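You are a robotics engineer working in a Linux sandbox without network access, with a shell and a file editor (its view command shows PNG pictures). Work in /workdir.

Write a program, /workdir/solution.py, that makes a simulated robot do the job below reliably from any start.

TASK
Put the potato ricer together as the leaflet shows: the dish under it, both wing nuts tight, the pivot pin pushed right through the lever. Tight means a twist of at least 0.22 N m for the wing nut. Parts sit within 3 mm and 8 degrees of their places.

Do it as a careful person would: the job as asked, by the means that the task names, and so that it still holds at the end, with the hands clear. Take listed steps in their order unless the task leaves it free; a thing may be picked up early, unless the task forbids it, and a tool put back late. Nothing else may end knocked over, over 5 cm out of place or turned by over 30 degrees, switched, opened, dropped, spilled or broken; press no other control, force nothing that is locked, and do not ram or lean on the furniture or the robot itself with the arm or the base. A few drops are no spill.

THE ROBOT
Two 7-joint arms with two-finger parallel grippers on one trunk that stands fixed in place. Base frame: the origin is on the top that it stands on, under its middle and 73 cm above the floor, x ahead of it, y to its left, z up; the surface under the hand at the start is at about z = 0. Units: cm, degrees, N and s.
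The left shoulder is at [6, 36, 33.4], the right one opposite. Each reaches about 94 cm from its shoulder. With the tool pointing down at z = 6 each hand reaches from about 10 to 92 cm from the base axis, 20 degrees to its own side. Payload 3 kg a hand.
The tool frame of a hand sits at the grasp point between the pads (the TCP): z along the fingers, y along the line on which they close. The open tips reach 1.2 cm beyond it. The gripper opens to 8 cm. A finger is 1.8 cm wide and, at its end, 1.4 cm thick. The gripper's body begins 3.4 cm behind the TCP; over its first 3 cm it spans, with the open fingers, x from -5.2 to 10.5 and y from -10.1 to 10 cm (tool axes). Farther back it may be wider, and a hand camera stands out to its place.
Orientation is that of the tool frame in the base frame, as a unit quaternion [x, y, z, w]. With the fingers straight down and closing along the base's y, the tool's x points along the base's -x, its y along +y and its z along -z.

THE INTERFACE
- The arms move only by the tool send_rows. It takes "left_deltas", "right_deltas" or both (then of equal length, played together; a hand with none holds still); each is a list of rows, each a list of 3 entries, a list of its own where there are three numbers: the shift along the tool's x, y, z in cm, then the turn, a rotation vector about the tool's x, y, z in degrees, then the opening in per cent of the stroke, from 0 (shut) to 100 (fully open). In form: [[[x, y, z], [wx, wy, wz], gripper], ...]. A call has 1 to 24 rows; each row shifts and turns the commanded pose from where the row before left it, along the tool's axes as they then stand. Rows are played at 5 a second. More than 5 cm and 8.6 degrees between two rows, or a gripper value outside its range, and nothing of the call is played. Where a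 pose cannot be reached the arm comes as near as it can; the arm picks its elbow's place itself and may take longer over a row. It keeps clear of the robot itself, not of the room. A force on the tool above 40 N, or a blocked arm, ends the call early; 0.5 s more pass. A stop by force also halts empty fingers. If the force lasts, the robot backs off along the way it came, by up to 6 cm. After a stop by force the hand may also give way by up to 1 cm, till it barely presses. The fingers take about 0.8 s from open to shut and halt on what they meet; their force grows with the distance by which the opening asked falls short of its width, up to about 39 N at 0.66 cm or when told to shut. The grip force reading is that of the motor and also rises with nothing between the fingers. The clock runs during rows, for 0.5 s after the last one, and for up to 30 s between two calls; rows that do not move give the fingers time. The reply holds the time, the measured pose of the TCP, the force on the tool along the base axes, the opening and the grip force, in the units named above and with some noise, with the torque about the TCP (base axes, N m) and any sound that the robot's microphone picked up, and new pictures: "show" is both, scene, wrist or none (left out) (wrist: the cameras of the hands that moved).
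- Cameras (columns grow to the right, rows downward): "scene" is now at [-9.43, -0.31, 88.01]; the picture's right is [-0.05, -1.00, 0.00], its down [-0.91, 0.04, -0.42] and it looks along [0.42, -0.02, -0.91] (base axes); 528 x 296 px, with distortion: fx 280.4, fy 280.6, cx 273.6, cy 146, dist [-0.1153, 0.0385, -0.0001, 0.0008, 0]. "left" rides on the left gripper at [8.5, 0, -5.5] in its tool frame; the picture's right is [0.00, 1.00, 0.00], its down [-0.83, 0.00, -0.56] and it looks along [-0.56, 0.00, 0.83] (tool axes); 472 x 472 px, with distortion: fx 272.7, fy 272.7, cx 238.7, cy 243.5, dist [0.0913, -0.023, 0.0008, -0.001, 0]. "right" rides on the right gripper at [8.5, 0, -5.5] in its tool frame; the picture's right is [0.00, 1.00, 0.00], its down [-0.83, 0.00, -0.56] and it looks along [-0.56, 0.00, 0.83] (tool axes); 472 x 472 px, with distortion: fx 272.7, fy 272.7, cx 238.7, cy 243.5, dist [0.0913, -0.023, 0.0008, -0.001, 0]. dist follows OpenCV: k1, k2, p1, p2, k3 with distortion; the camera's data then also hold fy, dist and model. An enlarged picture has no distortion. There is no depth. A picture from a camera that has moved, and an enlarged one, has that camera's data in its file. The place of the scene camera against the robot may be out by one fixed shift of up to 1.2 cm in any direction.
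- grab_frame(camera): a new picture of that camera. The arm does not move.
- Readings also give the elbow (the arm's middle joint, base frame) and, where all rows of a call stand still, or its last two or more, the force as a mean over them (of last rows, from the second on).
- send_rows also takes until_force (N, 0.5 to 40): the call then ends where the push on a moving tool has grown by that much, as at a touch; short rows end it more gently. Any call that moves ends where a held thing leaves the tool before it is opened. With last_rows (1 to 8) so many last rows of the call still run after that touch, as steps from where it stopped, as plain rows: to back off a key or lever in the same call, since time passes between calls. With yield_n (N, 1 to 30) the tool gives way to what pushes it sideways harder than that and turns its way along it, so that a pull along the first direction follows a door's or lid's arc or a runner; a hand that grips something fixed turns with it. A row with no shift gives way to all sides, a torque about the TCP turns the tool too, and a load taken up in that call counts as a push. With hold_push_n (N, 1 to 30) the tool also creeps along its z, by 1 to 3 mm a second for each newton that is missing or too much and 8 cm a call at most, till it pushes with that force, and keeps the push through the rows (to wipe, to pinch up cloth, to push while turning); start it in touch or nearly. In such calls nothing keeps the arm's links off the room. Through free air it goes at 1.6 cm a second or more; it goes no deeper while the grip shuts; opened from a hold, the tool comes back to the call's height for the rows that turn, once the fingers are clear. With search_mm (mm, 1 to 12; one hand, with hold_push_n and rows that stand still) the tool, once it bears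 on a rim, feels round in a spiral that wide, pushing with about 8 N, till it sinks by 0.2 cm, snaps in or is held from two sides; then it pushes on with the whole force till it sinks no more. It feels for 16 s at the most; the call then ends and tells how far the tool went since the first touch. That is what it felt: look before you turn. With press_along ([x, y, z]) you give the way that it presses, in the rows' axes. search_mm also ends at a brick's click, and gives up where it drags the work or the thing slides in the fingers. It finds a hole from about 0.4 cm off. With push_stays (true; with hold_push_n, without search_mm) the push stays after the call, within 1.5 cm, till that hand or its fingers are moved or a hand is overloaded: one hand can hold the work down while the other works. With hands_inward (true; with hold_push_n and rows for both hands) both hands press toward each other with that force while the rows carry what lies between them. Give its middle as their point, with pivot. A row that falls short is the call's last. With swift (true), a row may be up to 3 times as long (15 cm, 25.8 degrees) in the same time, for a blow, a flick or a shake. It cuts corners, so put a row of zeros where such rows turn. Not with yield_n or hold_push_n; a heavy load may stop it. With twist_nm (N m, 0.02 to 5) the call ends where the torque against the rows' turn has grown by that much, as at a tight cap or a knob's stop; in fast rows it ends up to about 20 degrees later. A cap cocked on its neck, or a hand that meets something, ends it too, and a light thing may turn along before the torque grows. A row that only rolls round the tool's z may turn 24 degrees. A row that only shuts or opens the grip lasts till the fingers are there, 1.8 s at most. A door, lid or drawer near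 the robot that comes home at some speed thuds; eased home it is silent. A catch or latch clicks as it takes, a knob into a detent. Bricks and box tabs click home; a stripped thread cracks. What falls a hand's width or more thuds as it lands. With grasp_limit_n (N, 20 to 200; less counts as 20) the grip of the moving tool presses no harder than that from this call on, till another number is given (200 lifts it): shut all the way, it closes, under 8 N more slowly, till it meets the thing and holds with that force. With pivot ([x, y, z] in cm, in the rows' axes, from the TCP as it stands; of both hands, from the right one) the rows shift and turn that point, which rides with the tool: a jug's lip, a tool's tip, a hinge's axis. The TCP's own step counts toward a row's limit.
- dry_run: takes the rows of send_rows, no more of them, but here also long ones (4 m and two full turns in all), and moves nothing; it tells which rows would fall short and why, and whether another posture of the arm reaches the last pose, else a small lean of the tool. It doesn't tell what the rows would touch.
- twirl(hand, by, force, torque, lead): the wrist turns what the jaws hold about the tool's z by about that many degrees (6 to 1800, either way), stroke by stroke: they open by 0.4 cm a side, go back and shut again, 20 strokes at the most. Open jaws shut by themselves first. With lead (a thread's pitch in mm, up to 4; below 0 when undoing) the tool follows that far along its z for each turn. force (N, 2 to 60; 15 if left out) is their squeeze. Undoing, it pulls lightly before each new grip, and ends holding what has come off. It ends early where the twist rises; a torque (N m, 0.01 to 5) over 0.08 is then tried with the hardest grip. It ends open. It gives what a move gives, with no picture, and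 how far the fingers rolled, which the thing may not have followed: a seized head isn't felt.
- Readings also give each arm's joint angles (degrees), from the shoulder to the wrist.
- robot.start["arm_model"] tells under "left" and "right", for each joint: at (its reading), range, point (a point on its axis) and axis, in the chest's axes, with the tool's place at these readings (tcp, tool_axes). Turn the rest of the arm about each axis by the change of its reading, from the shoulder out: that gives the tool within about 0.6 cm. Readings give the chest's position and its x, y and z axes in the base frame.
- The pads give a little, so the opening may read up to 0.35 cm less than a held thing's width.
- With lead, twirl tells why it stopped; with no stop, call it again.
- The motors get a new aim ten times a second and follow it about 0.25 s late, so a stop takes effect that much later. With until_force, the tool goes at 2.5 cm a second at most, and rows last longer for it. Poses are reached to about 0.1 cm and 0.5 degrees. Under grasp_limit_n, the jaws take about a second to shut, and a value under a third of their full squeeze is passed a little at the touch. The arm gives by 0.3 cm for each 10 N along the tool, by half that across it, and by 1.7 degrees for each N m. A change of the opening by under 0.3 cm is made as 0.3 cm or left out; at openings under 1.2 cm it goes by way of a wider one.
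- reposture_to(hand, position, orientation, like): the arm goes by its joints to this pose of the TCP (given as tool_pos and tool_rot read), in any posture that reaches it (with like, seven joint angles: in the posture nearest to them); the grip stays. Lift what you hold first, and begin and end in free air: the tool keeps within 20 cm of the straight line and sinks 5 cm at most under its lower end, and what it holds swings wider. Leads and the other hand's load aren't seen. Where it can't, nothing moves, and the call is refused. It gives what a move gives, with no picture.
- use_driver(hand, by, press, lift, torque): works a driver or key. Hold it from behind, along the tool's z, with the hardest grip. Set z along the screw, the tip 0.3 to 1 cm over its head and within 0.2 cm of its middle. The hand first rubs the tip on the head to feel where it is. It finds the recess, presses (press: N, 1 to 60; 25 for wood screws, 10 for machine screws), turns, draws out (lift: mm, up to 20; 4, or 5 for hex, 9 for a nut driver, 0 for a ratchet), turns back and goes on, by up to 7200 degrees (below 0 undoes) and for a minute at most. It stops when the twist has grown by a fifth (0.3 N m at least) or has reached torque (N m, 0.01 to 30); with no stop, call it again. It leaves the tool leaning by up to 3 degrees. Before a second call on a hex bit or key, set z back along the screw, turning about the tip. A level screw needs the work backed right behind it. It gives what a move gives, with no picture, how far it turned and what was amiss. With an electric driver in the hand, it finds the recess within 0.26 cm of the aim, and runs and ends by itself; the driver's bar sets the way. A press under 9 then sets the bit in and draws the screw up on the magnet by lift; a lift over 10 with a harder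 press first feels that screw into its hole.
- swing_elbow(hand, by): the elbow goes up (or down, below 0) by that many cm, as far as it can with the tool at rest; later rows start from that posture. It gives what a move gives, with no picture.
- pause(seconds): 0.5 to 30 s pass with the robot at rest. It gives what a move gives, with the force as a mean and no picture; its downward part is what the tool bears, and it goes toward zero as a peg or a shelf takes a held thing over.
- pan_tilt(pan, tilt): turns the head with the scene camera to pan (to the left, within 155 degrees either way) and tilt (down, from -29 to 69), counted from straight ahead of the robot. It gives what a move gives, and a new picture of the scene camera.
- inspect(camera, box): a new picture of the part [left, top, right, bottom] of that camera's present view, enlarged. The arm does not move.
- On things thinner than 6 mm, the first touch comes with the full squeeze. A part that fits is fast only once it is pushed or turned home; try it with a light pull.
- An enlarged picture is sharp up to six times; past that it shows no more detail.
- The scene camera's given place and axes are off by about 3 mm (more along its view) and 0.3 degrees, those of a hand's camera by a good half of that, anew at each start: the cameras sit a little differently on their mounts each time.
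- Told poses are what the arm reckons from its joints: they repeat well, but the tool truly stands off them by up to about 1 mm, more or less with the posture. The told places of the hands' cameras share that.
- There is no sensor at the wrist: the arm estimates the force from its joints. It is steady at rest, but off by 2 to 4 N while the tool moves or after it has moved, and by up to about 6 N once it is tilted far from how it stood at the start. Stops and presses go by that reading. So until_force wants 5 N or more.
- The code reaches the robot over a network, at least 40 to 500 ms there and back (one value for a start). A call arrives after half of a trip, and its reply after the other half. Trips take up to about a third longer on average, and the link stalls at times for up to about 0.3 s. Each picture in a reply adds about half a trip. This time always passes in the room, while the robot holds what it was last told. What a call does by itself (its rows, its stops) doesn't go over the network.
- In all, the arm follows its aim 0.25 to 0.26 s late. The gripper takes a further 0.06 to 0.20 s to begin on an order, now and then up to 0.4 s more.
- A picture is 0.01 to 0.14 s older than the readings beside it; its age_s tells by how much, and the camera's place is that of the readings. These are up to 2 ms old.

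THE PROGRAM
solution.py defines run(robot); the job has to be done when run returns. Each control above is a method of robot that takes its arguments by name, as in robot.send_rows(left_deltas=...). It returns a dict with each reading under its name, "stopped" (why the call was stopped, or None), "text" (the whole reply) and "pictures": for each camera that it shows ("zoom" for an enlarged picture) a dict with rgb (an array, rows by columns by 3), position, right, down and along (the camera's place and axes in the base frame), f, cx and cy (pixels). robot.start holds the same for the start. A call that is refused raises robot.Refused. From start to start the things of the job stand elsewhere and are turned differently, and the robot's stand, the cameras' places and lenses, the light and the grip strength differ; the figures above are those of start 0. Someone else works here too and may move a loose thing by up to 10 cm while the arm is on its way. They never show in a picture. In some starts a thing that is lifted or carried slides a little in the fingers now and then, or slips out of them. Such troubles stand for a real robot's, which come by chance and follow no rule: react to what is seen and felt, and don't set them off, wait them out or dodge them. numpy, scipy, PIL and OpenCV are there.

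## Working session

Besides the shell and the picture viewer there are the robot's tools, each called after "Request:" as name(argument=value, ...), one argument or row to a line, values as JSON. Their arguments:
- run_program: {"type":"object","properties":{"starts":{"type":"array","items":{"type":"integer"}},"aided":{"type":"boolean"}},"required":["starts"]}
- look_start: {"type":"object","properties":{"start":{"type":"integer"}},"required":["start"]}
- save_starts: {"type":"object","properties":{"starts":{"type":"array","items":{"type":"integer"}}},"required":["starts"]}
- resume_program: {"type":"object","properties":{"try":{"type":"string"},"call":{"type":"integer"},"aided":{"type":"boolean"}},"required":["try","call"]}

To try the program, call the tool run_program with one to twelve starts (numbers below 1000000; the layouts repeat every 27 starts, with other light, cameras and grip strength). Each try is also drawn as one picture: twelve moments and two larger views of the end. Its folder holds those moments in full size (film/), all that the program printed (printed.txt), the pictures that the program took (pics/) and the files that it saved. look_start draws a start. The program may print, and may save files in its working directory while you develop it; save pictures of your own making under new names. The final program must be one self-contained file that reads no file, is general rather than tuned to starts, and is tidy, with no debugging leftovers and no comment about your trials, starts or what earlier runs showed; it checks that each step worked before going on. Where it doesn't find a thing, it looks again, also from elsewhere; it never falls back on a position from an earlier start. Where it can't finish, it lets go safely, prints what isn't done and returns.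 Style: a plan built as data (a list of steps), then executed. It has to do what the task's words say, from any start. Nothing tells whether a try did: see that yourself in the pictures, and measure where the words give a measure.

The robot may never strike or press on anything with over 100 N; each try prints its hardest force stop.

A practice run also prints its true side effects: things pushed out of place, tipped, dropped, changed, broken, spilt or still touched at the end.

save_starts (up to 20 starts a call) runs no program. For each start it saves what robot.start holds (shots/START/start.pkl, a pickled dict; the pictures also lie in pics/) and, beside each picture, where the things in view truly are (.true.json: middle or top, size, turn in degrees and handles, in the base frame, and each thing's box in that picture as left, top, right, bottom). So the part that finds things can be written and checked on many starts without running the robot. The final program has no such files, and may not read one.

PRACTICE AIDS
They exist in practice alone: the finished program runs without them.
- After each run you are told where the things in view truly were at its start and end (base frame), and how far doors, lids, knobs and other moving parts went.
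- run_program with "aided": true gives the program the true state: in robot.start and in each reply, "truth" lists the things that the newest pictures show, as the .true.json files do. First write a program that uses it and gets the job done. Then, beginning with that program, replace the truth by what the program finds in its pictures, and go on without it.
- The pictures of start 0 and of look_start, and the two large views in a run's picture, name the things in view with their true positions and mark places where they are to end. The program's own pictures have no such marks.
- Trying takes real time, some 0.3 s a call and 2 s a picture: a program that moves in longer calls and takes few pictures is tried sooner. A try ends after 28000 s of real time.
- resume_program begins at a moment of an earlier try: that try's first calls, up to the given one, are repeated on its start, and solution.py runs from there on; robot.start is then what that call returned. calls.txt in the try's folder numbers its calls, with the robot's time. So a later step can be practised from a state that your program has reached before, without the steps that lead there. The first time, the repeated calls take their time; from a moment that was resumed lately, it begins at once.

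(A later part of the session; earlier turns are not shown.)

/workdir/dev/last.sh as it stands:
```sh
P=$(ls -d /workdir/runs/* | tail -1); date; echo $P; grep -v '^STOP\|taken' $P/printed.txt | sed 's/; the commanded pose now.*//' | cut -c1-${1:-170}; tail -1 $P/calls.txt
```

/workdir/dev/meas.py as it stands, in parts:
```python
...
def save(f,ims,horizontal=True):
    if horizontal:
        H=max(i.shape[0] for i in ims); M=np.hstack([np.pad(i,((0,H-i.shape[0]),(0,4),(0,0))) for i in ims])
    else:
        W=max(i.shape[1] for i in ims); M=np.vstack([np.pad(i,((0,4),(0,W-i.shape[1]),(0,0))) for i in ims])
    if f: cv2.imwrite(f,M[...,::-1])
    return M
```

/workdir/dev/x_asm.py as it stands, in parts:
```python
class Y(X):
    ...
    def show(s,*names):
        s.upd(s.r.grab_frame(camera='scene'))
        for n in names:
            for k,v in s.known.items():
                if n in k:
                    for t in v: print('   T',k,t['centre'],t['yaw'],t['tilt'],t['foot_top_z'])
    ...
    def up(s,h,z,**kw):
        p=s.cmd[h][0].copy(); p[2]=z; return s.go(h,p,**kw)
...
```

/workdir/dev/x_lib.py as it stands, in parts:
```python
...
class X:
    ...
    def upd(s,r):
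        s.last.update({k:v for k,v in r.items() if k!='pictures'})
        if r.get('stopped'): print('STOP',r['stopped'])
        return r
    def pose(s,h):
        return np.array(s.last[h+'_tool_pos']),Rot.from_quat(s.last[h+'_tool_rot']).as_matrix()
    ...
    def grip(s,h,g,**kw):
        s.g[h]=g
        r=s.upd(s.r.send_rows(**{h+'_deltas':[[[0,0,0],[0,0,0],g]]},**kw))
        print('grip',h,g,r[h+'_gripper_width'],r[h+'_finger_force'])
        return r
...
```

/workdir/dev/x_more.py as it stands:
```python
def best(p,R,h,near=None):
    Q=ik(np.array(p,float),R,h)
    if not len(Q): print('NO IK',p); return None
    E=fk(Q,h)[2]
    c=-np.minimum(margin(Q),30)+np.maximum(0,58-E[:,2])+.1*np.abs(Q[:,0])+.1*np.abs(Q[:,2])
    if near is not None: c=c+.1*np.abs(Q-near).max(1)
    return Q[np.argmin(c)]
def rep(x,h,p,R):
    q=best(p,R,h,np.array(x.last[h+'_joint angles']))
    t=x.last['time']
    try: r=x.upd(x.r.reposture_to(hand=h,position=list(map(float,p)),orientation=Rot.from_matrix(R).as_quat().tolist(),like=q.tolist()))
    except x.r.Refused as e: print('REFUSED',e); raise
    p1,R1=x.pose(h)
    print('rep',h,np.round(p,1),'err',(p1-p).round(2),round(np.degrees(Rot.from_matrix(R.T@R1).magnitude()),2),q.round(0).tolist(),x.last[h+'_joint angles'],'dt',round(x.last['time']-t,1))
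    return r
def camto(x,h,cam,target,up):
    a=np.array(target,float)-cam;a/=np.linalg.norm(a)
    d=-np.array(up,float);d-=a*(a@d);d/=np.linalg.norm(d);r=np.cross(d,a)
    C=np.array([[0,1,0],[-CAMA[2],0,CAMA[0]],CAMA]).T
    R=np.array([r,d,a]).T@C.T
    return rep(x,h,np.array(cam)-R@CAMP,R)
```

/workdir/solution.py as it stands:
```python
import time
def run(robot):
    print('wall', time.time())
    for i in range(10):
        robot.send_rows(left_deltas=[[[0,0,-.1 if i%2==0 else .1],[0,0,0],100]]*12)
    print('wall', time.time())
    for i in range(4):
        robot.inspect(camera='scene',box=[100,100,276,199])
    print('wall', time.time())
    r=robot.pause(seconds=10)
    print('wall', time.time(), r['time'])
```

Request:
run_program(
  starts=[1,2,3,4,5,6],
)

```text
start 1: the program ran to its end; ended at 43 s after 15 calls; force stops 0; side effects: none; picture: runs/015_start1/film.png
truly, at the start (base frame, cm): ricer stand middle [21.9, -23.8, 9.2], turned -95.0 degrees; mash dish middle [14.4, -2.2, 2.2], turned -111.0 degrees; spacer tube middle [9.2, 11.3, 2.8], turned -101.0 degrees; spacer tube middle [15.0, 12.1, 2.8], turned -61.0 degrees; ricer cradle middle [34.0, 2.7, 0.5], turned -93.0 degrees; ricing sieve middle [34.7, -13.4, 1.0], turned -91.0 degrees; ricer barrel middle [38.7, -26.5, 3.0], turned -105.0 degrees; ricer plunger middle [35.3, -38.4, 5.5], turned -79.0 degrees; ricer lever middle [21.9, -60.6, 0.9], turned -113.0 degrees; pivot pin middle [31.9, -50.3, 1.0], turned -66.0 degrees; wing nut middle [14.2, 17.7, 1.0], turned -98.0 degrees; wing nut middle [37.1, -48.9, 1.0], turned -78.0 degrees; ricer leaflet middle [54.8, -20.0, 13.3], turned -91.0 degrees
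truly, at the end (base frame, cm): ricer stand middle [21.9, -23.8, 9.2], turned -95.0 degrees; mash dish middle [14.4, -2.2, 2.2], turned -111.0 degrees; spacer tube middle [9.2, 11.3, 2.8], turned -101.0 degrees; spacer tube middle [15.0, 12.1, 2.8], turned -61.0 degrees; ricer cradle middle [34.0, 2.7, 0.5], turned -93.0 degrees; ricing sieve middle [34.7, -13.4, 1.0], turned -91.0 degrees; ricer barrel middle [38.7, -26.5, 3.0], turned -105.0 degrees; ricer plunger middle [35.3, -38.4, 5.5], turned -79.0 degrees; ricer lever middle [21.9, -60.6, 0.9], turned -113.0 degrees; pivot pin middle [31.9, -50.3, 1.0], turned -66.0 degrees; wing nut middle [14.2, 17.7, 1.0], turned -98.0 degrees; wing nut middle [37.1, -48.9, 1.0], turned -78.0 degrees; ricer leaflet middle [54.8, -20.0, 13.3], turned -91.0 degrees
wall 1798302542.949258
wall 1798302564.8844414
wall 1798302568.0399375
wall 1798302573.513605 42.9

start 2: the program ran to its end; ended at 40 s after 15 calls; force stops 0; side effects: none; picture: runs/015_start2/film.png
truly, at the start (base frame, cm): ricer stand middle [21.6, -16.2, 9.2], turned -106.0 degrees; mash dish middle [17.9, 3.2, 2.2], turned -121.0 degrees; spacer tube middle [13.3, 14.7, 2.8], turned -76.0 degrees; spacer tube middle [25.9, 16.3, 2.8], turned -60.0 degrees; ricer cradle middle [39.8, 5.7, 0.5], turned -96.0 degrees; ricing sieve middle [38.0, -8.9, 1.0], turned -89.0 degrees; ricer barrel middle [42.5, -21.7, 3.0], turned -91.0 degrees; ricer plunger middle [40.9, -31.9, 5.5], turned -101.0 degrees; ricer bridge middle [24.6, -39.1, 2.4], turned -75.0 degrees; ricer lever middle [33.4, -56.2, 0.9], turned -114.0 degrees; pivot pin middle [38.6, -44.3, 1.0], turned -81.0 degrees; wing nut middle [51.5, -41.1, 1.0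], turned -67.0 degrees; ricer leaflet middle [59.3, -15.8, 13.3], turned -85.0 degrees; green lid knob middle [23.5, -67.5, 1.7], turned -180.0 degrees; short vented board middle [37.5, -80.5, 3.2], turned -90.0 degrees; short vented board middle [33.5, -80.5, 3.2], turned -90.0 degrees
truly, at the end (base frame, cm): ricer stand middle [21.6, -16.2, 9.2], turned -106.0 degrees; mash dish middle [17.9, 3.2, 2.2], turned -121.0 degrees; spacer tube middle [13.3, 14.7, 2.8], turned -76.0 degrees; spacer tube middle [25.9, 16.3, 2.8], turned -60.0 degrees; ricer cradle middle [39.8, 5.7, 0.5], turned -96.0 degrees; ricing sieve middle [38.0, -8.9, 1.0], turned -89.0 degrees; ricer barrel middle [42.5, -21.7, 3.0], turned -91.0 degrees; ricer plunger middle [40.9, -31.9, 5.5], turned -101.0 degrees; ricer bridge middle [24.6, -39.1, 2.4], turned -75.0 degrees; ricer lever middle [33.4, -56.2, 0.9], turned -114.0 degrees; pivot pin middle [38.6, -44.3, 1.0], turned -81.0 degrees; wing nut middle [27.2, 23.1, 1.0], turned -122.0 degrees; wing nut middle [51.5, -41.1, 1.0], turned -67.0 degrees; ricer leaflet middle [59.3, -15.8, 13.3], turned -85.0 degrees; green lid knob middle [23.5, -67.5, 1.7], turned -180.0 degrees; short vented board middle [37.5, -80.5, 3.2], turned -90.0 degrees
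wall 1798302561.146469
wall 1798302580.2763803
wall 1798302582.9487734
wall 1798302587.7122767 40.4

start 3: the program ran to its end; ended at 43 s after 15 calls; force stops 0; side effects: none; picture: runs/015_start3/film.png
truly, at the start (base frame, cm): ricer stand middle [21.4, -32.8, 9.2], turned -74.0 degrees; mash dish middle [19.0, -14.8, 2.2], turned -86.0 degrees; spacer tube middle [2.4, -7.7, 2.8], turned -89.0 degrees; spacer tube middle [18.7, -4.8, 2.8], turned -96.0 degrees; ricer cradle middle [32.6, -10.8, 0.5], turned -88.0 degrees; ricing sieve middle [35.4, -26.2, 1.0], turned -91.0 degrees; ricer barrel middle [36.6, -37.0, 3.0], turned -101.0 degrees; ricer plunger middle [36.6, -48.0, 5.5], turned -88.0 degrees; ricer lever middle [23.1, -71.1, 0.9], turned -84.0 degrees; pivot pin middle [34.6, -57.8, 1.0], turned -58.0 degrees; wing nut middle [16.2, 9.2, 1.0], turned -70.0 degrees; wing nut middle [40.2, -61.9, 1.0], turned -44.0 degrees; ricer leaflet middle [53.4, -33.8, 13.3], turned -87.0 degrees
truly, at the end (base frame, cm): ricer stand middle [21.4, -32.8, 9.2], turned -74.0 degrees; mash dish middle [19.0, -14.8, 2.2], turned -86.0 degrees; spacer tube middle [2.4, -7.7, 2.8], turned -89.0 degrees; spacer tube middle [18.7, -4.8, 2.8], turned -96.0 degrees; ricer cradle middle [32.6, -10.8, 0.5], turned -88.0 degrees; ricing sieve middle [35.4, -26.2, 1.0], turned -91.0 degrees; ricer barrel middle [36.6, -37.0, 3.0], turned -101.0 degrees; ricer plunger middle [36.6, -48.0, 5.5], turned -88.0 degrees; ricer lever middle [23.1, -71.1, 0.9], turned -84.0 degrees; pivot pin middle [34.6, -57.8, 1.0], turned -58.0 degrees; wing nut middle [16.2, 9.2, 1.0], turned -70.0 degrees; wing nut middle [40.2, -61.9, 1.0], turned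 -44.0 degrees; ricer leaflet middle [53.4, -33.8, 13.3], turned -87.0 degrees
wall 1798302560.4061003
wall 1798302579.787945
wall 1798302582.7490163
wall 1798302587.5871835 42.8

start 4: the program ran to its end; ended at 44 s after 15 calls; force stops 0; side effects: none; picture: runs/015_start4/film.png
truly, at the start (base frame, cm): ricer stand middle [27.4, 33.1, 9.2], turned -86.0 degrees; mash dish middle [26.4, 52.0, 2.2], turned -96.0 degrees; spacer tube middle [27.1, 67.9, 2.8], turned -72.0 degrees; ricer cradle middle [41.1, 55.5, 0.5], turned -98.0 degrees; ricing sieve middle [41.0, 39.7, 1.0], turned -66.0 degrees; ricer barrel middle [43.0, 27.6, 3.0], turned -96.0 degrees; ricer plunger middle [39.1, 14.0, 5.5], turned -64.0 degrees; ricer bridge middle [19.6, 11.9, 2.4], turned -82.0 degrees; ricer lever middle [17.9, -3.7, 0.9], turned -87.0 degrees; pivot pin middle [31.1, 12.4, 1.0], turned -125.0 degrees; wing nut middle [32.9, 69.7, 1.0], turned -105.0 degrees; wing nut middle [32.7, -1.5, 1.0], turned -42.0 degrees; ricer leaflet middle [58.6, 34.5, 13.3], turned -90.0 degrees
truly, at the end (base frame, cm): ricer stand middle [27.4, 33.1, 9.2], turned -86.0 degrees; mash dish middle [26.4, 52.0, 2.2], turned -96.0 degrees; spacer tube middle [27.1, 67.9, 2.8], turned -72.0 degrees; ricer cradle middle [41.1, 55.5, 0.5], turned -98.0 degrees; ricing sieve middle [41.0, 39.7, 1.0], turned -66.0 degrees; ricer barrel middle [43.0, 27.6, 3.0], turned -96.0 degrees; ricer plunger middle [39.1, 14.0, 5.5], turned -64.0 degrees; ricer bridge middle [19.6, 11.9, 2.4], turned -82.0 degrees; ricer lever middle [17.9, -3.7, 0.9], turned -87.0 degrees; pivot pin middle [31.1, 12.4, 1.0], turned -125.0 degrees; wing nut middle [32.9, 69.7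, 1.0], turned -105.0 degrees; wing nut middle [32.7, -1.5, 1.0], turned -42.0 degrees; ricer leaflet middle [58.6, 34.5, 13.3], turned -90.0 degrees
wall 1798302544.074668
wall 1798302566.1408615
wall 1798302569.695922
wall 1798302575.2576404 43.6

start 5: the program ran to its end; ended at 41 s after 15 calls; force stops 0; side effects: none; picture: runs/015_start5/film.png
truly, at the start (base frame, cm): ricer stand middle [27.5, -22.0, 9.2], turned -79.0 degrees; mash dish middle [11.6, -16.2, 2.2], turned -115.0 degrees; spacer tube middle [17.2, 0.0, 2.8], turned -72.0 degrees; spacer tube middle [22.6, 7.4, 2.8], turned -63.0 degrees; ricer cradle middle [36.2, -0.5, 0.5], turned -92.0 degrees; ricing sieve middle [41.3, -14.6, 1.0], turned -90.0 degrees; ricer barrel middle [41.4, -27.3, 3.0], turned -101.0 degrees; ricer plunger middle [40.8, -38.2, 5.5], turned -89.0 degrees; ricer bridge middle [23.6, -45.0, 2.4], turned -82.0 degrees; ricer lever middle [27.6, -60.7, 0.9], turned -106.0 degrees; pivot pin middle [36.7, -47.8, 1.0], turned -89.0 degrees; wing nut middle [24.9, 14.9, 1.0], turned -52.0 degrees; wing nut middle [42.7, -50.3, 1.0], turned -76.0 degrees; ricer leaflet middle [58.3, -20.8, 13.3], turned -87.0 degrees
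truly, at the end (base frame, cm): ricer stand middle [27.5, -22.0, 9.2], turned -79.0 degrees; mash dish middle [11.6, -16.2, 2.2], turned -115.0 degrees; spacer tube middle [17.2, 0.0, 2.8], turned -72.0 degrees; spacer tube middle [22.6, 7.4, 2.8], turned -63.0 degrees; ricer cradle middle [36.2, -0.5, 0.5], turned -92.0 degrees; ricing sieve middle [41.3, -14.6, 1.0], turned -90.0 degrees; ricer barrel middle [41.4, -27.3, 3.0], turned -101.0 degrees; ricer plunger middle [40.8, -38.2, 5.5], turned -89.0 degrees; ricer bridge middle [23.6, -45.0, 2.4], turned -82.0 degrees; ricer lever middle [27.6, -60.7, 0.9], turned -106.0 degrees; pivot pin middle [36.7, -47.8, 1.0], turned -89.0 degrees; wing nut middle [24.9, 14.9, 1.0], turned -52.0 degrees; wing nut middle [42.7, -50.3, 1.0], turned -76.0 degrees; ricer leaflet middle [58.3, -20.8, 13.3], turned -87.0 degrees
wall 1798302543.8711789
wall 1798302565.4906378
wall 1798302568.3053017
wall 1798302573.9251635 41.4

start 6: the program ran to its end; ended at 43 s after 15 calls; force stops 0; side effects: none; picture: runs/015_start6/film.png
truly, at the start (base frame, cm): ricer stand middle [24.8, -23.1, 9.2], turned -85.0 degrees; mash dish middle [14.7, -4.5, 2.2], turned -108.0 degrees; spacer tube middle [10.9, 9.7, 2.8], turned -58.0 degrees; spacer tube middle [21.2, 9.4, 2.8], turned -108.0 degrees; ricer cradle middle [37.6, -0.8, 0.5], turned -67.0 degrees; ricing sieve middle [40.9, -16.5, 1.0], turned -96.0 degrees; ricer barrel middle [37.1, -26.5, 3.0], turned -83.0 degrees; ricer plunger middle [41.8, -41.6, 5.5], turned -91.0 degrees; ricer bridge middle [25.5, -44.2, 2.4], turned -95.0 degrees; ricer lever middle [30.7, -61.0, 0.9], turned -69.0 degrees; pivot pin middle [36.6, -51.4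, 1.0], turned -115.0 degrees; wing nut middle [23.3, 17.7, 1.0], turned -64.0 degrees; wing nut middle [48.2, -49.9, 1.0], turned -76.0 degrees; ricer leaflet middle [58.6, -14.1, 13.3], turned -87.0 degrees; green lid knob middle [23.5, -72.5, 1.7], turned 180.0 degrees
truly, at the end (base frame, cm): ricer stand middle [24.8, -23.1, 9.2], turned -85.0 degrees; mash dish middle [14.7, -4.5, 2.2], turned -108.0 degrees; spacer tube middle [10.9, 9.7, 2.8], turned -58.0 degrees; spacer tube middle [21.2, 9.4, 2.8], turned -108.0 degrees; ricer cradle middle [37.6, -0.8, 0.5], turned -67.0 degrees; ricing sieve middle [40.9, -16.5, 1.0], turned -96.0 degrees; ricer barrel middle [37.1, -26.5, 3.0], turned -83.0 degrees; ricer plunger middle [41.8, -41.6, 5.5], turned -91.0 degrees; ricer bridge middle [25.5, -44.2, 2.4], turned -95.0 degrees; ricer lever middle [30.7, -61.0, 0.9], turned -69.0 degrees; pivot pin middle [36.6, -51.4, 1.0], turned -115.0 degrees; wing nut middle [23.3, 17.7, 1.0], turned -64.0 degrees; wing nut middle [48.2, -49.9, 1.0], turned -76.0 degrees; ricer leaflet middle [58.6, -14.1, 13.3], turned -87.0 degrees; green lid knob middle [23.5, -72.5, 1.7], turned 180.0 degrees
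wall 1798302543.7668025
wall 1798302565.8914285
wall 1798302569.0209482
wall 1798302574.7890797 42.7
```

```bash
cd /workdir; for d in $(ls -d runs/* | tail -6); do echo $d; cat $d/printed.txt; done
```

```text
runs/015_start1
wall 1798302542.949258
wall 1798302564.8844414
wall 1798302568.0399375
wall 1798302573.513605 42.9
runs/015_start2
wall 1798302561.146469
wall 1798302580.2763803
wall 1798302582.9487734
wall 1798302587.7122767 40.4
runs/015_start3
wall 1798302560.4061003
wall 1798302579.787945
wall 1798302582.7490163
wall 1798302587.5871835 42.8
runs/015_start4
wall 1798302544.074668
wall 1798302566.1408615
wall 1798302569.695922
wall 1798302575.2576404 43.6
runs/015_start5
wall 1798302543.8711789
wall 1798302565.4906378
wall 1798302568.3053017
wall 1798302573.9251635 41.4
runs/015_start6
wall 1798302543.7668025
wall 1798302565.8914285
wall 1798302569.0209482
wall 1798302574.7890797 42.7
```

```bash
cd /workdir; tail -22 runs/012_start11/printed.txt | cut -c1-220; echo; cat runs/013_start11/printed.txt | cut -c1-260 | head -50
```

```text
  | stopped in row 6 (right hand): the force on the tool passed its limit at 40 N (the readings are from after the stop); the commanded pose is now the measured one
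go right [48.    3.3   4.35] err [0.05 0.09 2.37] 0.13 F [-1.6, -2.1, 0.8] [0.32, -0.13, 0.08] w 4.39 t 61.1
  | stops so far: 1, the hardest at 40 N
go right [48.    3.3   1.35] err [-0.05  0.    0.02] 0.0 F [-0.7, -1.9, 0.0] [0.24, -0.16, 0.1] w 4.39 t 64.2
  | stops so far: 1, the hardest at 40 N
grip right 0 1.8 41.1
  | stops so far: 1, the hardest at 40 N
go right [48.    3.3   3.35] err [-0.01 -0.06  0.  ] 0.0 F [-0.3, -2.0, -1.8] [0.2, -0.01, -0.03] w 1.8 t 66.8
  | stops so far: 1, the hardest at 40 N
go right [48.   3.3 27. ] err [-0.04 -0.06  0.02] 0.16 F [-0.8, -1.0, -1.0] [0.19, -0.17, -0.05] w 1.8 t 68.8
  | stops so far: 1, the hardest at 40 N
go right [30.84 22.6  27.  ] err [-0.04  0.04 -0.02] 0.37 F [-1.5, -2.0, 0.0] [0.24, -0.2, 0.09] w 1.8 t 71.7
  | stops so far: 1, the hardest at 40 N
go right [30.84 22.6  20.5 ] err [ 0.01  0.05 -0.03] 0.33 F [-1.8, -2.0, -0.9] [0.39, -0.19, 0.13] w 1.8 t 72.9
STOP stopped in row 10 (right hand): the force on the tool changed by as much as was asked; the commanded pose now lies on the row's line, as far along as the tool got
  | stops so far: 1, the hardest at 40 N
  | stopped in row 10 (right hand): the force on the tool changed by as much as was asked; the commanded pose now lies on the row's line, as far along as the tool got
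go right [30.84 22.6  18.  ] err [-0.07  0.05  0.9 ] 0.37 F [-1.3, -0.4, -0.2] [0.07, -0.17, 0.13] w 1.8 t 76.2
  | taken
   T wing nut [16.2, 73.6, 1.0] -69.0 0 [0.0, 2.0]
   T wing nut [30.8, 22.6, 18.6] 1.0 0 [17.5, 19.6]
   T ricer stand [30.6, 29.6, 9.2] -88.0 0 [0.0, 18.4]

  | fingers rolled: 977.0
  | strokes: 7
{'time': 145.2, 'right_tool_pos': [30.85, 22.65, 18.67], 'right_tool_rot': [0.336, 0.942, 0.004, 0.006], 'right_wrist_force': [-1.7, -1.0, 0.1], 'right_mean force': [-1.76, -0.86, -0.21], 'right_moment': [0.08, -0.16, 0.01], 'right_gripper_width': 2.92, 'right
  | taken
   T wing nut [16.2, 73.6, 1.0] -69.0 0 [0.0, 2.0]
   T wing nut [30.8, 22.7, 18.5] -61.0 0 [17.5, 19.5]
   T ricer bridge [31.0, 29.7, 18.2] -87.0 6 [15.2, 21.2]
   T ricer stand [30.5, 29.7, 9.2] -87.0 0 [0.0, 18.4]
  | fingers rolled: 710.0
  | strokes: 5
{'time': 205.3, 'right_tool_pos': [30.86, 22.64, 18.48], 'right_tool_rot': [0.257, 0.966, -0.004, 0.004], 'right_wrist_force': [-1.4, -1.0, 0.5], 'right_mean force': [-1.4, -1.03, 0.4], 'right_moment': [0.19, -0.13, 0.04], 'right_gripper_width': 4.79, 'right_f
  | taken
   T wing nut [16.2, 73.6, 1.0] -69.0 0 [0.0, 2.0]
   T wing nut [30.8, 22.6, 18.3] -7.0 0 [17.3, 19.3]
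   T ricer bridge [31.0, 29.7, 18.2] -88.0 7 [15.1, 21.3]
   T ricer stand [30.5, 29.6, 9.2] -88.0 0 [0.0, 18.4]
  | fingers rolled: 900.0
  | strokes: 6
{'time': 277.4, 'right_tool_pos': [31.08, 22.45, 18.07], 'right_tool_rot': [0.259, 0.966, -0.01, 0.004], 'right_wrist_force': [-0.5, -1.3, 0.9], 'right_mean force': [-0.48, -1.29, 0.76], 'right_moment': [0.24, -0.13, 0.06], 'right_gripper_width': 4.79, 'right_
  | taken
   T wing nut [16.2, 73.6, 1.0] -69.0 0 [0.0, 2.0]
   T wing nut [31.1, 22.4, 17.9] 173.0 0 [16.9, 18.9]
   T ricer bridge [31.4, 29.4, 18.2] -89.0 6 [15.2, 21.2]
   T ricer stand [30.9, 29.4, 9.2] -89.0 0 [0.0, 18.4]
go right [31.08 22.45 27.  ] err [ 0.   -0.12  0.01] 0.16 F [-1.3, -1.7, -0.8] [0.24, -0.06, 0.07] w 3.6 t 279.1
go right [25.3 -3.3 27. ] err [ 0.05 -0.05 -0.04] 0.53 F [-0.9, -0.5, -1.6] [0.14, -0.09, 0.0] w 3.6 t 281.9
rep right [24.  -2.5 27. ] err [0.05 0.09 0.08] 0.27 [53.0, -25.0, 9.0, 154.0, 5.0, 51.0, 89.0] [53.8, -25.0, 7.9, 153.8, 4.6, 51.1, 89.0] dt 1.2
go right [24.01 -2.53  4.6 ] err [-0.   -0.01  0.07] 0.26 F [-0.6, -0.1, -0.1] [0.08, -0.22, 0.23] w 3.03 t 284.9
go right [24.01 -2.53  1.6 ] err [ 0.06  0.02 -0.01] 0.19 F [-0.8, -0.4, 0.4] [0.11, -0.04, 0.18] w 3.03 t 286.9
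grip right 0 0.78 41.1
go right [24.01 -2.53  3.6 ] err [ 0.04 -0.01  0.08] 0.19 F [-1.2, -1.7, -2.5] [0.2, -0.17, -0.05] w 0.78 t 289.6
go right [24.01 -2.53 27.  ] err [ 0.02  0.04 -0.02] 0.22 F [0.3, -0.7, -2.7] [0.21, 0.09, -0.07] w 0.78 t 291.6
  | taken
   T ricer lever [25.2, -3.3, 26.3] -121.0 0 [25.3, 27.2]
```

```bash
cd /workdir; python3 - <<'E'
import pickle,sys
sys.path.insert(0,'dev')
from meas import *
L=pickle.load(open('runs/006_start7/log.pkl','rb'))
save('tmp/a.png',[save(None,[L[i]['pic']['rgb'] for i in r]) for r in((0,1,2),(4,5,6))],False)
E
```

```text
(no output)
```

View /workdir/tmp/a.png

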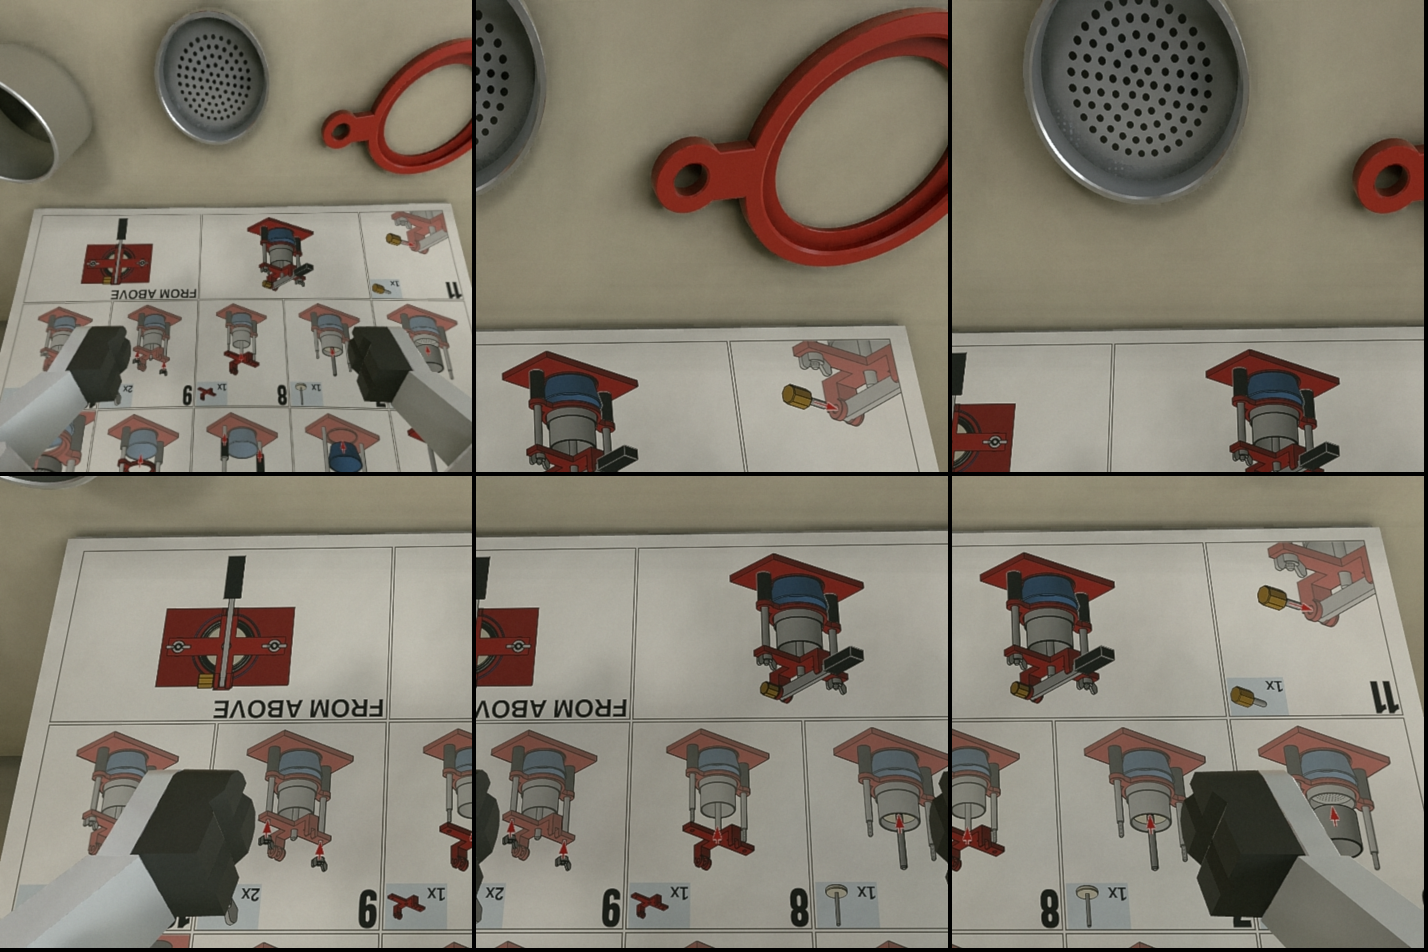

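```bash
cd /workdir; cat > dev/e8.py <<'E'
def run(robot):
    x=Y(robot); h='right'
    def S(r): print(round(r['time'],1),r[h+'_tool_pos'],'q7',r[h+'_joint angles'][6],'F',r[h+'_wrist_force'],'M',r[h+'_moment'],'w',r[h+'_gripper_width'],r[h+'_finger_force'],r['stopped'])
    S(robot.start)
    g=55
    q7=robot.start[h+'_joint angles'][6]
    for i in range(24):
        back=[[[0,0,0],[0,0,0],g]]+[[[0,0,0],[0,0,-22.5],g]]*8+[[[0,0,0],[0,0,0],0]]
        if i>0 or q7>-70:
            r=x.upd(robot.send_rows(right_deltas=back)); S(r)
        r=x.upd(robot.send_rows(right_deltas=[[[0,0,.0625/8],[0,0,22.5],0]]*8,twist_nm=.3)); S(r)
        if i%3==2 or r['stopped']: x.show('wing','bridge')
        if r['stopped']: break
    r=x.upd(robot.pause(seconds=1)); S(r)
    r=x.upd(robot.send_rows(right_deltas=[[[0,0,0],[0,0,3],0]]*10,twist_nm=.3)); S(r)
    r=x.upd(robot.pause(seconds=1)); S(r)
    x.show('wing','bridge','stand')
    x.cmd[h]=x.pose(h); x.grip(h,55); x.up(h,28)
    r=x.upd(robot.pause(seconds=1)); S(r)
    x.show('wing','bridge','stand')
E
cat dev/kin0.py dev/x_lib.py dev/x_more.py dev/x_asm.py dev/e8.py > solution.py
```

```text
(no output)
```

Request:
resume_program(
  try="012_start11",
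  call=42,
  aided=true,
)

```text
start 11: the program ran to its end; ended at 179 s after 39 calls; force stops 0; side effects: none; picture: runs/016_start11/film.png
truly, at the start (base frame, cm): ricer stand middle [30.4, 32.9, 9.2], turned -88.0 degrees; mash dish middle [15.7, 48.0, 2.2], turned -80.0 degrees; spacer tube middle [15.0, 66.3, 2.8], turned -86.0 degrees; spacer tube middle [28.7, 67.9, 2.8], turned -102.0 degrees; ricer cradle middle [39.3, 54.5, 0.5], turned -73.0 degrees; ricing sieve middle [43.0, 38.0, 1.0], turned -100.0 degrees; ricer barrel middle [42.6, 26.3, 3.0], turned -98.0 degrees; ricer plunger middle [40.5, 13.9, 5.5], turned -103.0 degrees; ricer bridge middle [14.6, 15.2, 2.4], turned -93.0 degrees; ricer lever middle [25.3, -3.3, 0.9], turned -121.0 degrees; pivot pin middle [30.3, 15.9, 1.0], turned -84.0 degrees; wing nut middle [16.2, 73.6, 1.0], turned -69.0 degrees; wing nut middle [48.0, 3.3, 1.0], turned -50.0 degrees; ricer leaflet middle [59.3, 30.6, 13.3], turned -89.0 degrees; short vented board middle [45.5, -30.5, 3.2], turned -90.0 degrees
truly, at the end (base frame, cm): ricer stand middle [30.7, 29.5, 9.2], turned -89.0 degrees; mash dish middle [15.7, 48.0, 2.2], turned -80.0 degrees; spacer tube middle [15.0, 66.3, 2.8], turned -86.0 degrees; ricer cradle middle [39.3, 54.5, 0.5], turned -73.0 degrees; ricing sieve middle [43.0, 38.0, 1.0], turned -100.0 degrees; ricer barrel middle [42.6, 26.3, 3.0], turned -98.0 degrees; ricer plunger middle [40.5, 13.9, 5.5], turned -103.0 degrees; ricer bridge middle [30.9, 29.6, 18.2], turned -89.0 degrees; ricer lever middle [25.3, -3.3, 0.9], turned -121.0 degrees; pivot pin middle [30.3, 15.9, 1.0], turned -84.0 degrees; wing nut middle [16.2, 73.6, 1.0], turned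 -69.0 degrees; wing nut middle [30.8, 22.5, 17.8], turned -40.0 degrees; ricer leaflet middle [60.3, 32.1, 13.3], turned -87.0 degrees
 -0.5] M [0.2, -0.13, 0.03] w 1.8 40.6 None
154.3 [30.86, 22.57, 18.07] q7 70.3 F [1.6, 2.6, -0.3] M [0.2, -0.12, -0.01] w 1.8 40.6 None
158.7 [30.77, 22.57, 18.08] q7 -97.5 F [-3.0, -0.4, -0.8] M [0.1, -0.14, 0.06] w 1.8 40.9 None
161.2 [30.87, 22.56, 18.04] q7 70.0 F [0.8, 2.5, 0.9] M [0.23, -0.2, -0.02] w 1.8 41.2 None
  | taken
   T wing nut [16.2, 73.6, 1.0] -69.0 0 [0.0, 2.0]
   T wing nut [30.8, 22.5, 17.8] 1.0 0 [16.8, 18.8]
   T ricer bridge [30.9, 29.5, 18.2] -89.0 0 [15.8, 20.6]
165.7 [30.85, 22.55, 18.08] q7 -97.5 F [1.1, 0.6, 2.8] M [0.18, -0.09, 0.07] w 1.8 41.5 None
STOP stopped in row 4 (right hand): the torque grew by the amount asked; the commanded pose is now the measured one
  | stopped in row 4 (right hand): the torque grew by the amount asked; the commanded pose is now the measured one
167.4 [30.85, 22.5, 18.01] q7 -37.4 F [-0.6, -1.1, 0.8] M [0.16, -0.23, 0.14] w 1.7 41.2 stopped in row 4 (right hand): the torque grew by the amount asked; the commanded pose is now the measured one
  | taken
   T wing nut [16.2, 73.6, 1.0] -69.0 0 [0.0, 2.0]
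   T wing nut [30.8, 22.5, 17.8] -40.0 0 [16.8, 18.8]
   T ricer bridge [30.9, 29.6, 18.2] -89.0 0 [15.8, 20.6]
169.7 [30.85, 22.5, 18.01] q7 -37.4 F [-0.8, -2.6, 0.1] M [0.15, -0.26, 0.15] w 1.7 40.6 None
STOP stopped in row 2 (right hand): the torque grew by the amount asked; the commanded pose is now the measured one
  | stopped in row 2 (right hand): the torque grew by the amount asked; the commanded pose is now the measured one
170.9 [30.83, 22.53, 18.01] q7 -36.3 F [-0.2, -0.7, 0.0] M [-0.02, 0.03, 0.06] w 1.7 41.3 stopped in row 2 (right hand): the torque grew by the amount asked; the commanded pose is now the measured one
172.8 [30.83, 22.53, 18.01] q7 -36.3 F [-0.6, -1.0, 0.7] M [-0.01, 0.02, 0.14] w 1.7 40.5 None
  | taken
   T wing nut [16.2, 73.6, 1.0] -69.0 0 [0.0, 2.0]
   T wing nut [30.8, 22.5, 17.8] -40.0 0 [16.8, 18.8]
   T ricer bridge [30.9, 29.6, 18.2] -89.0 0 [15.8, 20.6]
   T ricer stand [30.7, 29.5, 9.2] -89.0 0 [0.0, 18.4]
grip right 55 4.39 0.0
go right [30.83 22.53 28.  ] err [ 0.04 -0.08  0.04] 0.11 F [-1.2, -1.1, -0.4] [0.3, -0.17, 0.1] w 4.39 t 176.1
178.0 [30.84, 22.49, 28.03] q7 -40.0 F [-1.4, -1.2, -0.5] M [0.33, -0.22, 0.11] w 4.39 0.1 None
  | taken
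   T wing nut [16.2, 73.6, 1.0] -69.0 0 [0.0, 2.0]
   T wing nut [30.8, 22.5, 17.8] -40.0 0 [16.8, 18.8]
   T ricer bridge [30.9, 29.6, 18.2] -89.0 0 [15.8, 20.6]
   T ricer stand [30.7, 29.5, 9.2] -89.0 0 [0.0, 18.4]
```

```bash
cd /workdir; bash dev/last.sh 150 | grep -v 'stops so far\|16.2, 73'
```

```text
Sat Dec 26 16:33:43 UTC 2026
/workdir/runs/016_start11
75.8 [30.78, 22.62, 18.96] q7 67.6 F [-1.1, -0.8, -1.2] M [0.2, -0.14, -0.04] w 1.8 40.8 None
80.0 [30.75, 22.59, 19.0] q7 -100.2 F [-0.7, -0.1, -0.7] M [0.29, -0.22, 0.06] w 1.8 41.2 None
82.7 [30.87, 22.62, 18.91] q7 68.5 F [1.1, 1.4, 1.3] M [0.15, -0.05, 0.26] w 1.8 40.4 None
86.7 [30.75, 22.6, 18.88] q7 -100.6 F [-0.9, 2.1, 0.6] M [0.17, -0.09, 0.12] w 1.8 40.8 None
89.2 [30.88, 22.6, 18.81] q7 68.2 F [3.4, 2.4, -1.1] M [0.15, -0.14, 0.1] w 1.8 40.8 None
93.6 [30.77, 22.61, 18.83] q7 -99.8 F [-0.4, 0.7, 0.9] M [0.33, -0.16, -0.06] w 1.8 41.4 None
97.3 [30.85, 22.6, 18.77] q7 68.6 F [1.3, 2.7, 0.9] M [0.03, -0.19, 0.13] w 1.8 41.1 None
   T wing nut [30.8, 22.6, 18.4] -178.0 0 [17.4, 19.4]
   T ricer bridge [31.1, 29.5, 18.2] -89.0 5 [15.3, 21.2]
101.9 [30.75, 22.58, 18.68] q7 -99.7 F [-0.2, 0.7, -0.8] M [0.47, -0.08, 0.13] w 1.8 40.8 None
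104.4 [30.88, 22.58, 18.63] q7 68.6 F [1.7, 1.2, 0.4] M [0.16, -0.15, 0.02] w 1.8 41.2 None
108.5 [30.72, 22.58, 18.64] q7 -99.9 F [-1.3, 1.0, -0.8] M [0.22, -0.14, 0.23] w 1.8 40.5 None
110.9 [30.91, 22.57, 18.57] q7 68.5 F [3.1, 2.9, -0.3] M [0.26, -0.19, 0.05] w 1.8 41.0 None
115.1 [30.74, 22.59, 18.58] q7 -99.3 F [-0.7, 2.7, 0.0] M [0.11, 0.04, 0.0] w 1.8 41.8 None
117.5 [30.88, 22.59, 18.52] q7 68.9 F [4.0, 2.8, -0.6] M [0.31, -0.17, 0.01] w 1.8 41.0 None
   T wing nut [30.8, 22.6, 18.2] 2.0 0 [17.2, 19.2]
   T ricer bridge [31.2, 29.5, 18.2] -89.0 6 [15.2, 21.2]
122.2 [30.75, 22.58, 18.5] q7 -98.9 F [-1.9, 0.3, 0.9] M [0.34, -0.12, 0.0] w 1.8 41.3 None
125.6 [30.88, 22.58, 18.44] q7 69.0 F [0.3, 1.8, 0.8] M [0.18, -0.32, 0.09] w 1.8 40.8 None
129.6 [30.78, 22.57, 18.35] q7 -98.3 F [-2.0, 1.6, -0.7] M [0.27, -0.31, -0.05] w 1.8 41.2 None
132.4 [30.85, 22.58, 18.29] q7 69.5 F [1.4, 0.4, 0.9] M [0.41, -0.33, 0.06] w 1.8 41.2 None
136.9 [30.81, 22.57, 18.36] q7 -97.8 F [0.2, 2.8, 2.1] M [0.13, -0.1, 0.09] w 1.8 40.9 None
139.3 [30.83, 22.56, 18.29] q7 69.5 F [1.8, 1.3, 1.0] M [0.29, -0.25, -0.04] w 1.8 40.6 None
   T wing nut [30.8, 22.5, 18.0] -177.0 0 [17.0, 19.0]
   T ricer bridge [31.2, 29.5, 18.2] -89.0 6 [15.2, 21.2]
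144.3 [30.77, 22.58, 18.23] q7 -97.5 F [-1.1, 0.7, 1.0] M [0.11, -0.12, 0.09] w 1.8 40.6 None
146.7 [30.88, 22.57, 18.18] q7 70.2 F [1.0, 1.2, 0.0] M [0.16, -0.23, 0.07] w 1.8 40.7 None
151.1 [30.77, 22.57, 18.13] q7 -97.7 F [-0.6, 0.3, -0.5] M [0.2, -0.13, 0.03] w 1.8 40.6 None
154.3 [30.86, 22.57, 18.07] q7 70.3 F [1.6, 2.6, -0.3] M [0.2, -0.12, -0.01] w 1.8 40.6 None
158.7 [30.77, 22.57, 18.08] q7 -97.5 F [-3.0, -0.4, -0.8] M [0.1, -0.14, 0.06] w 1.8 40.9 None
161.2 [30.87, 22.56, 18.04] q7 70.0 F [0.8, 2.5, 0.9] M [0.23, -0.2, -0.02] w 1.8 41.2 None
   T wing nut [30.8, 22.5, 17.8] 1.0 0 [16.8, 18.8]
   T ricer bridge [30.9, 29.5, 18.2] -89.0 0 [15.8, 20.6]
165.7 [30.85, 22.55, 18.08] q7 -97.5 F [1.1, 0.6, 2.8] M [0.18, -0.09, 0.07] w 1.8 41.5 None
  | stopped in row 4 (right hand): the torque grew by the amount asked; the commanded pose is now the measured one
167.4 [30.85, 22.5, 18.01] q7 -37.4 F [-0.6, -1.1, 0.8] M [0.16, -0.23, 0.14] w 1.7 41.2 stopped in row 4 (right hand): the torque grew by the amount 
   T wing nut [30.8, 22.5, 17.8] -40.0 0 [16.8, 18.8]
   T ricer bridge [30.9, 29.6, 18.2] -89.0 0 [15.8, 20.6]
169.7 [30.85, 22.5, 18.01] q7 -37.4 F [-0.8, -2.6, 0.1] M [0.15, -0.26, 0.15] w 1.7 40.6 None
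  | stopped in row 2 (right hand): the torque grew by the amount asked; the commanded pose is now the measured one
170.9 [30.83, 22.53, 18.01] q7 -36.3 F [-0.2, -0.7, 0.0] M [-0.02, 0.03, 0.06] w 1.7 41.3 stopped in row 2 (right hand): the torque grew by the amount
172.8 [30.83, 22.53, 18.01] q7 -36.3 F [-0.6, -1.0, 0.7] M [-0.01, 0.02, 0.14] w 1.7 40.5 None
   T wing nut [30.8, 22.5, 17.8] -40.0 0 [16.8, 18.8]
   T ricer bridge [30.9, 29.6, 18.2] -89.0 0 [15.8, 20.6]
   T ricer stand [30.7, 29.5, 9.2] -89.0 0 [0.0, 18.4]
grip right 55 4.39 0.0
go right [30.83 22.53 28.  ] err [ 0.04 -0.08  0.04] 0.11 F [-1.2, -1.1, -0.4] [0.3, -0.17, 0.1] w 4.39 t 176.1
178.0 [30.84, 22.49, 28.03] q7 -40.0 F [-1.4, -1.2, -0.5] M [0.33, -0.22, 0.11] w 4.39 0.1 None
   T wing nut [30.8, 22.5, 17.8] -40.0 0 [16.8, 18.8]
   T ricer bridge [30.9, 29.6, 18.2] -89.0 0 [15.8, 20.6]
   T ricer stand [30.7, 29.5, 9.2] -89.0 0 [0.0, 18.4]
81 178.4 s grab_frame
```

```bash
cd /workdir; tail -16 runs/016_start11/calls.txt; cat > dev/e9.py <<'E'
def run(robot):
    x=Y(robot); h='right'
    def S(r):
        t=[t for t in robot.grab_frame(camera='right')['truth'] if 'wing' in t['name']]
        yaw=np.degrees(np.arctan2(*(x.pose(h)[1][1::-1,1])))
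        print(round(r['time'],1),'yaw',round(yaw,1),'F',r[h+'_wrist_force'],'Mz',r[h+'_moment'][2],'w',r[h+'_gripper_width'],r['stopped'],[a['yaw'] for a in t])
    S(robot.start)
    for i in range(34):
        r=x.upd(robot.send_rows(right_deltas=[[[0,0,0],[0,0,10 if i<3 else 3 if i<14 else 2],0]]+[[[0,0,0],[0,0,0],0]]*3)); S(r)
        if r[h+'_moment'][2]>1.6: break
E
cat dev/kin0.py dev/x_lib.py dev/x_more.py dev/x_asm.py dev/e9.py > solution.py
```

```text
66 151.1 s send_rows
67 154.3 s send_rows
68 158.7 s send_rows
69 161.2 s send_rows
70 161.5 s grab_frame
71 165.7 s send_rows
72 167.4 s send_rows
73 167.7 s grab_frame
74 169.7 s pause
75 170.9 s send_rows
76 172.8 s pause
77 173.2 s grab_frame
78 174.7 s send_rows
79 176.1 s send_rows
80 178.0 s pause
81 178.4 s grab_frame
```

Request:
resume_program(
  try="016_start11",
  call=71,
  aided=true,
)

```text
start 11: the program ran to its end; ended at 239 s after 69 calls; force stops 0; side effects: ricer nut is still touched; picture: runs/017_start11/film.png
truly, at the start (base frame, cm): ricer stand middle [30.4, 32.9, 9.2], turned -88.0 degrees; mash dish middle [15.7, 48.0, 2.2], turned -80.0 degrees; spacer tube middle [15.0, 66.3, 2.8], turned -86.0 degrees; spacer tube middle [28.7, 67.9, 2.8], turned -102.0 degrees; ricer cradle middle [39.3, 54.5, 0.5], turned -73.0 degrees; ricing sieve middle [43.0, 38.0, 1.0], turned -100.0 degrees; ricer barrel middle [42.6, 26.3, 3.0], turned -98.0 degrees; ricer plunger middle [40.5, 13.9, 5.5], turned -103.0 degrees; ricer bridge middle [14.6, 15.2, 2.4], turned -93.0 degrees; ricer lever middle [25.3, -3.3, 0.9], turned -121.0 degrees; pivot pin middle [30.3, 15.9, 1.0], turned -84.0 degrees; wing nut middle [16.2, 73.6, 1.0], turned -69.0 degrees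; wing nut middle [48.0, 3.3, 1.0], turned -50.0 degrees; ricer leaflet middle [59.3, 30.6, 13.3], turned -89.0 degrees; short vented board middle [45.5, -30.5, 3.2], turned -90.0 degrees
truly, at the end (base frame, cm): ricer stand middle [30.7, 29.5, 9.2], turned -90.0 degrees; mash dish middle [15.7, 48.0, 2.2], turned -80.0 degrees; spacer tube middle [28.7, 67.9, 2.8], turned -102.0 degrees; ricer cradle middle [39.3, 54.5, 0.5], turned -73.0 degrees; ricing sieve middle [43.0, 38.0, 1.0], turned -100.0 degrees; ricer barrel middle [42.6, 26.3, 3.0], turned -98.0 degrees; ricer plunger middle [40.5, 13.9, 5.5], turned -103.0 degrees; ricer bridge middle [30.9, 29.5, 18.2], turned -90.0 degrees; ricer lever middle [25.3, -3.3, 0.9], turned -121.0 degrees; pivot pin middle [30.3, 15.9, 1.0], turned -84.0 degrees; wing nut middle [16.2, 73.6, 1.0], turned -69.0 degrees; wing nut middle [30.7, 22.5, 17.8], turned -63.0 degrees; ricer leaflet middle [60.3, 32.1, 13.3], turned -87.0 degrees; green lid knob middle [23.5, -17.5, 1.7], turned 180.0 degrees
165.7 yaw -87.8 F [1.1, 0.6, 2.8] Mz 0.07 w 1.8 None [-69.0, 1.0]
167.8 yaw -98.0 F [1.0, 2.0, 1.4] Mz 0.06 w 1.8 None [-69.0, -9.0]
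169.9 yaw -107.8 F [0.4, 0.0, 1.4] Mz 0.08 w 1.8 None [-69.0, -19.0]
172.1 yaw -117.5 F [1.5, 2.0, 1.0] Mz 0.19 w 1.8 None [-69.0, -26.0]
174.2 yaw -120.9 F [-1.0, -1.8, 4.3] Mz 0.06 w 1.8 None [-69.0, -26.0]
176.4 yaw -123.9 F [1.1, 1.8, 2.2] Mz -0.05 w 1.77 None [-69.0, -26.0]
178.5 yaw -126.9 F [-1.0, 1.4, 2.5] Mz 0.03 w 1.77 None [-69.0, -26.0]
180.7 yaw -130.0 F [2.1, 2.0, 1.6] Mz 0.01 w 1.73 None [-69.0, -26.0]
182.8 yaw -133.1 F [1.6, 2.2, 1.3] Mz 0.01 w 1.7 None [-69.0, -26.0]
184.9 yaw -136.1 F [1.0, 0.1, 3.9] Mz 0.02 w 1.7 None [-69.0, -26.0]
187.1 yaw -138.8 F [1.7, 1.7, 2.9] Mz 0.12 w 1.7 None [-69.0, -26.0]
189.2 yaw -141.7 F [2.9, 2.3, 0.7] Mz 0.12 w 1.7 None [-69.0, -27.0]
191.2 yaw -144.7 F [2.4, 3.3, 0.3] Mz 0.22 w 1.7 None [-69.0, -30.0]
193.4 yaw -147.8 F [2.9, 4.5, 0.2] Mz 0.37 w 1.7 None [-69.0, -33.0]
195.4 yaw -150.3 F [3.1, 2.7, 1.1] Mz 0.37 w 1.7 None [-69.0, -34.0]
197.6 yaw -152.4 F [3.6, 7.1, -0.1] Mz 0.29 w 1.7 None [-69.0, -34.0]
199.7 yaw -154.3 F [0.0, 0.4, 0.6] Mz 0.28 w 1.73 None [-69.0, -36.0]
201.8 yaw -156.7 F [-0.8, -1.7, 1.3] Mz 0.19 w 1.73 None [-69.0, -36.0]
203.9 yaw -158.4 F [-0.3, -0.2, -0.1] Mz 0.28 w 1.73 None [-69.0, -37.0]
206.0 yaw -160.3 F [0.5, 0.6, 0.2] Mz 0.27 w 1.77 None [-69.0, -37.0]
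208.2 yaw -162.2 F [0.0, -0.8, 1.0] Mz 0.43 w 1.77 None [-69.0, -38.0]
210.4 yaw -164.3 F [-0.6, -1.5, 5.0] Mz 0.41 w 1.77 None [-69.0, -40.0]
212.5 yaw -166.4 F [1.2, 3.9, -3.2] Mz 0.34 w 1.77 None [-69.0, -42.0]
214.6 yaw -168.1 F [-0.7, -0.5, -0.4] Mz 0.34 w 1.8 None [-69.0, -43.0]
216.7 yaw -169.9 F [-1.3, -2.4, 1.5] Mz 0.52 w 1.8 None [-69.0, -45.0]
218.8 yaw -172.0 F [-0.7, 0.4, 0.1] Mz 0.68 w 1.8 None [-69.0, -47.0]
220.9 yaw -173.8 F [-2.5, -3.1, -0.1] Mz 0.47 w 1.8 None [-69.0, -49.0]
223.0 yaw -176.0 F [-3.2, -4.0, 1.1] Mz 0.65 w 1.8 None [-69.0, -51.0]
225.2 yaw -177.7 F [-3.3, -4.9, 1.9] Mz 0.79 w 1.8 None [-69.0, -52.0]
227.3 yaw -179.7 F [-3.4, -4.4, 0.7] Mz 0.6 w 1.8 None [-69.0, -54.0]
229.4 yaw 178.4 F [-3.7, -4.6, 1.1] Mz 0.64 w 1.8 None [-69.0, -56.0]
231.5 yaw 176.4 F [-3.0, -4.8, 1.0] Mz 0.8 w 1.8 None [-69.0, -57.0]
233.6 yaw 174.4 F [-2.7, -4.9, 1.2] Mz 0.83 w 1.84 None [-69.0, -59.0]
235.8 yaw 172.7 F [-2.9, -5.5, 1.6] Mz 0.74 w 1.84 None [-69.0, -61.0]
237.9 yaw 170.3 F [-2.6, -4.6, 0.2] Mz 0.85 w 1.84 None [-69.0, -63.0]
```

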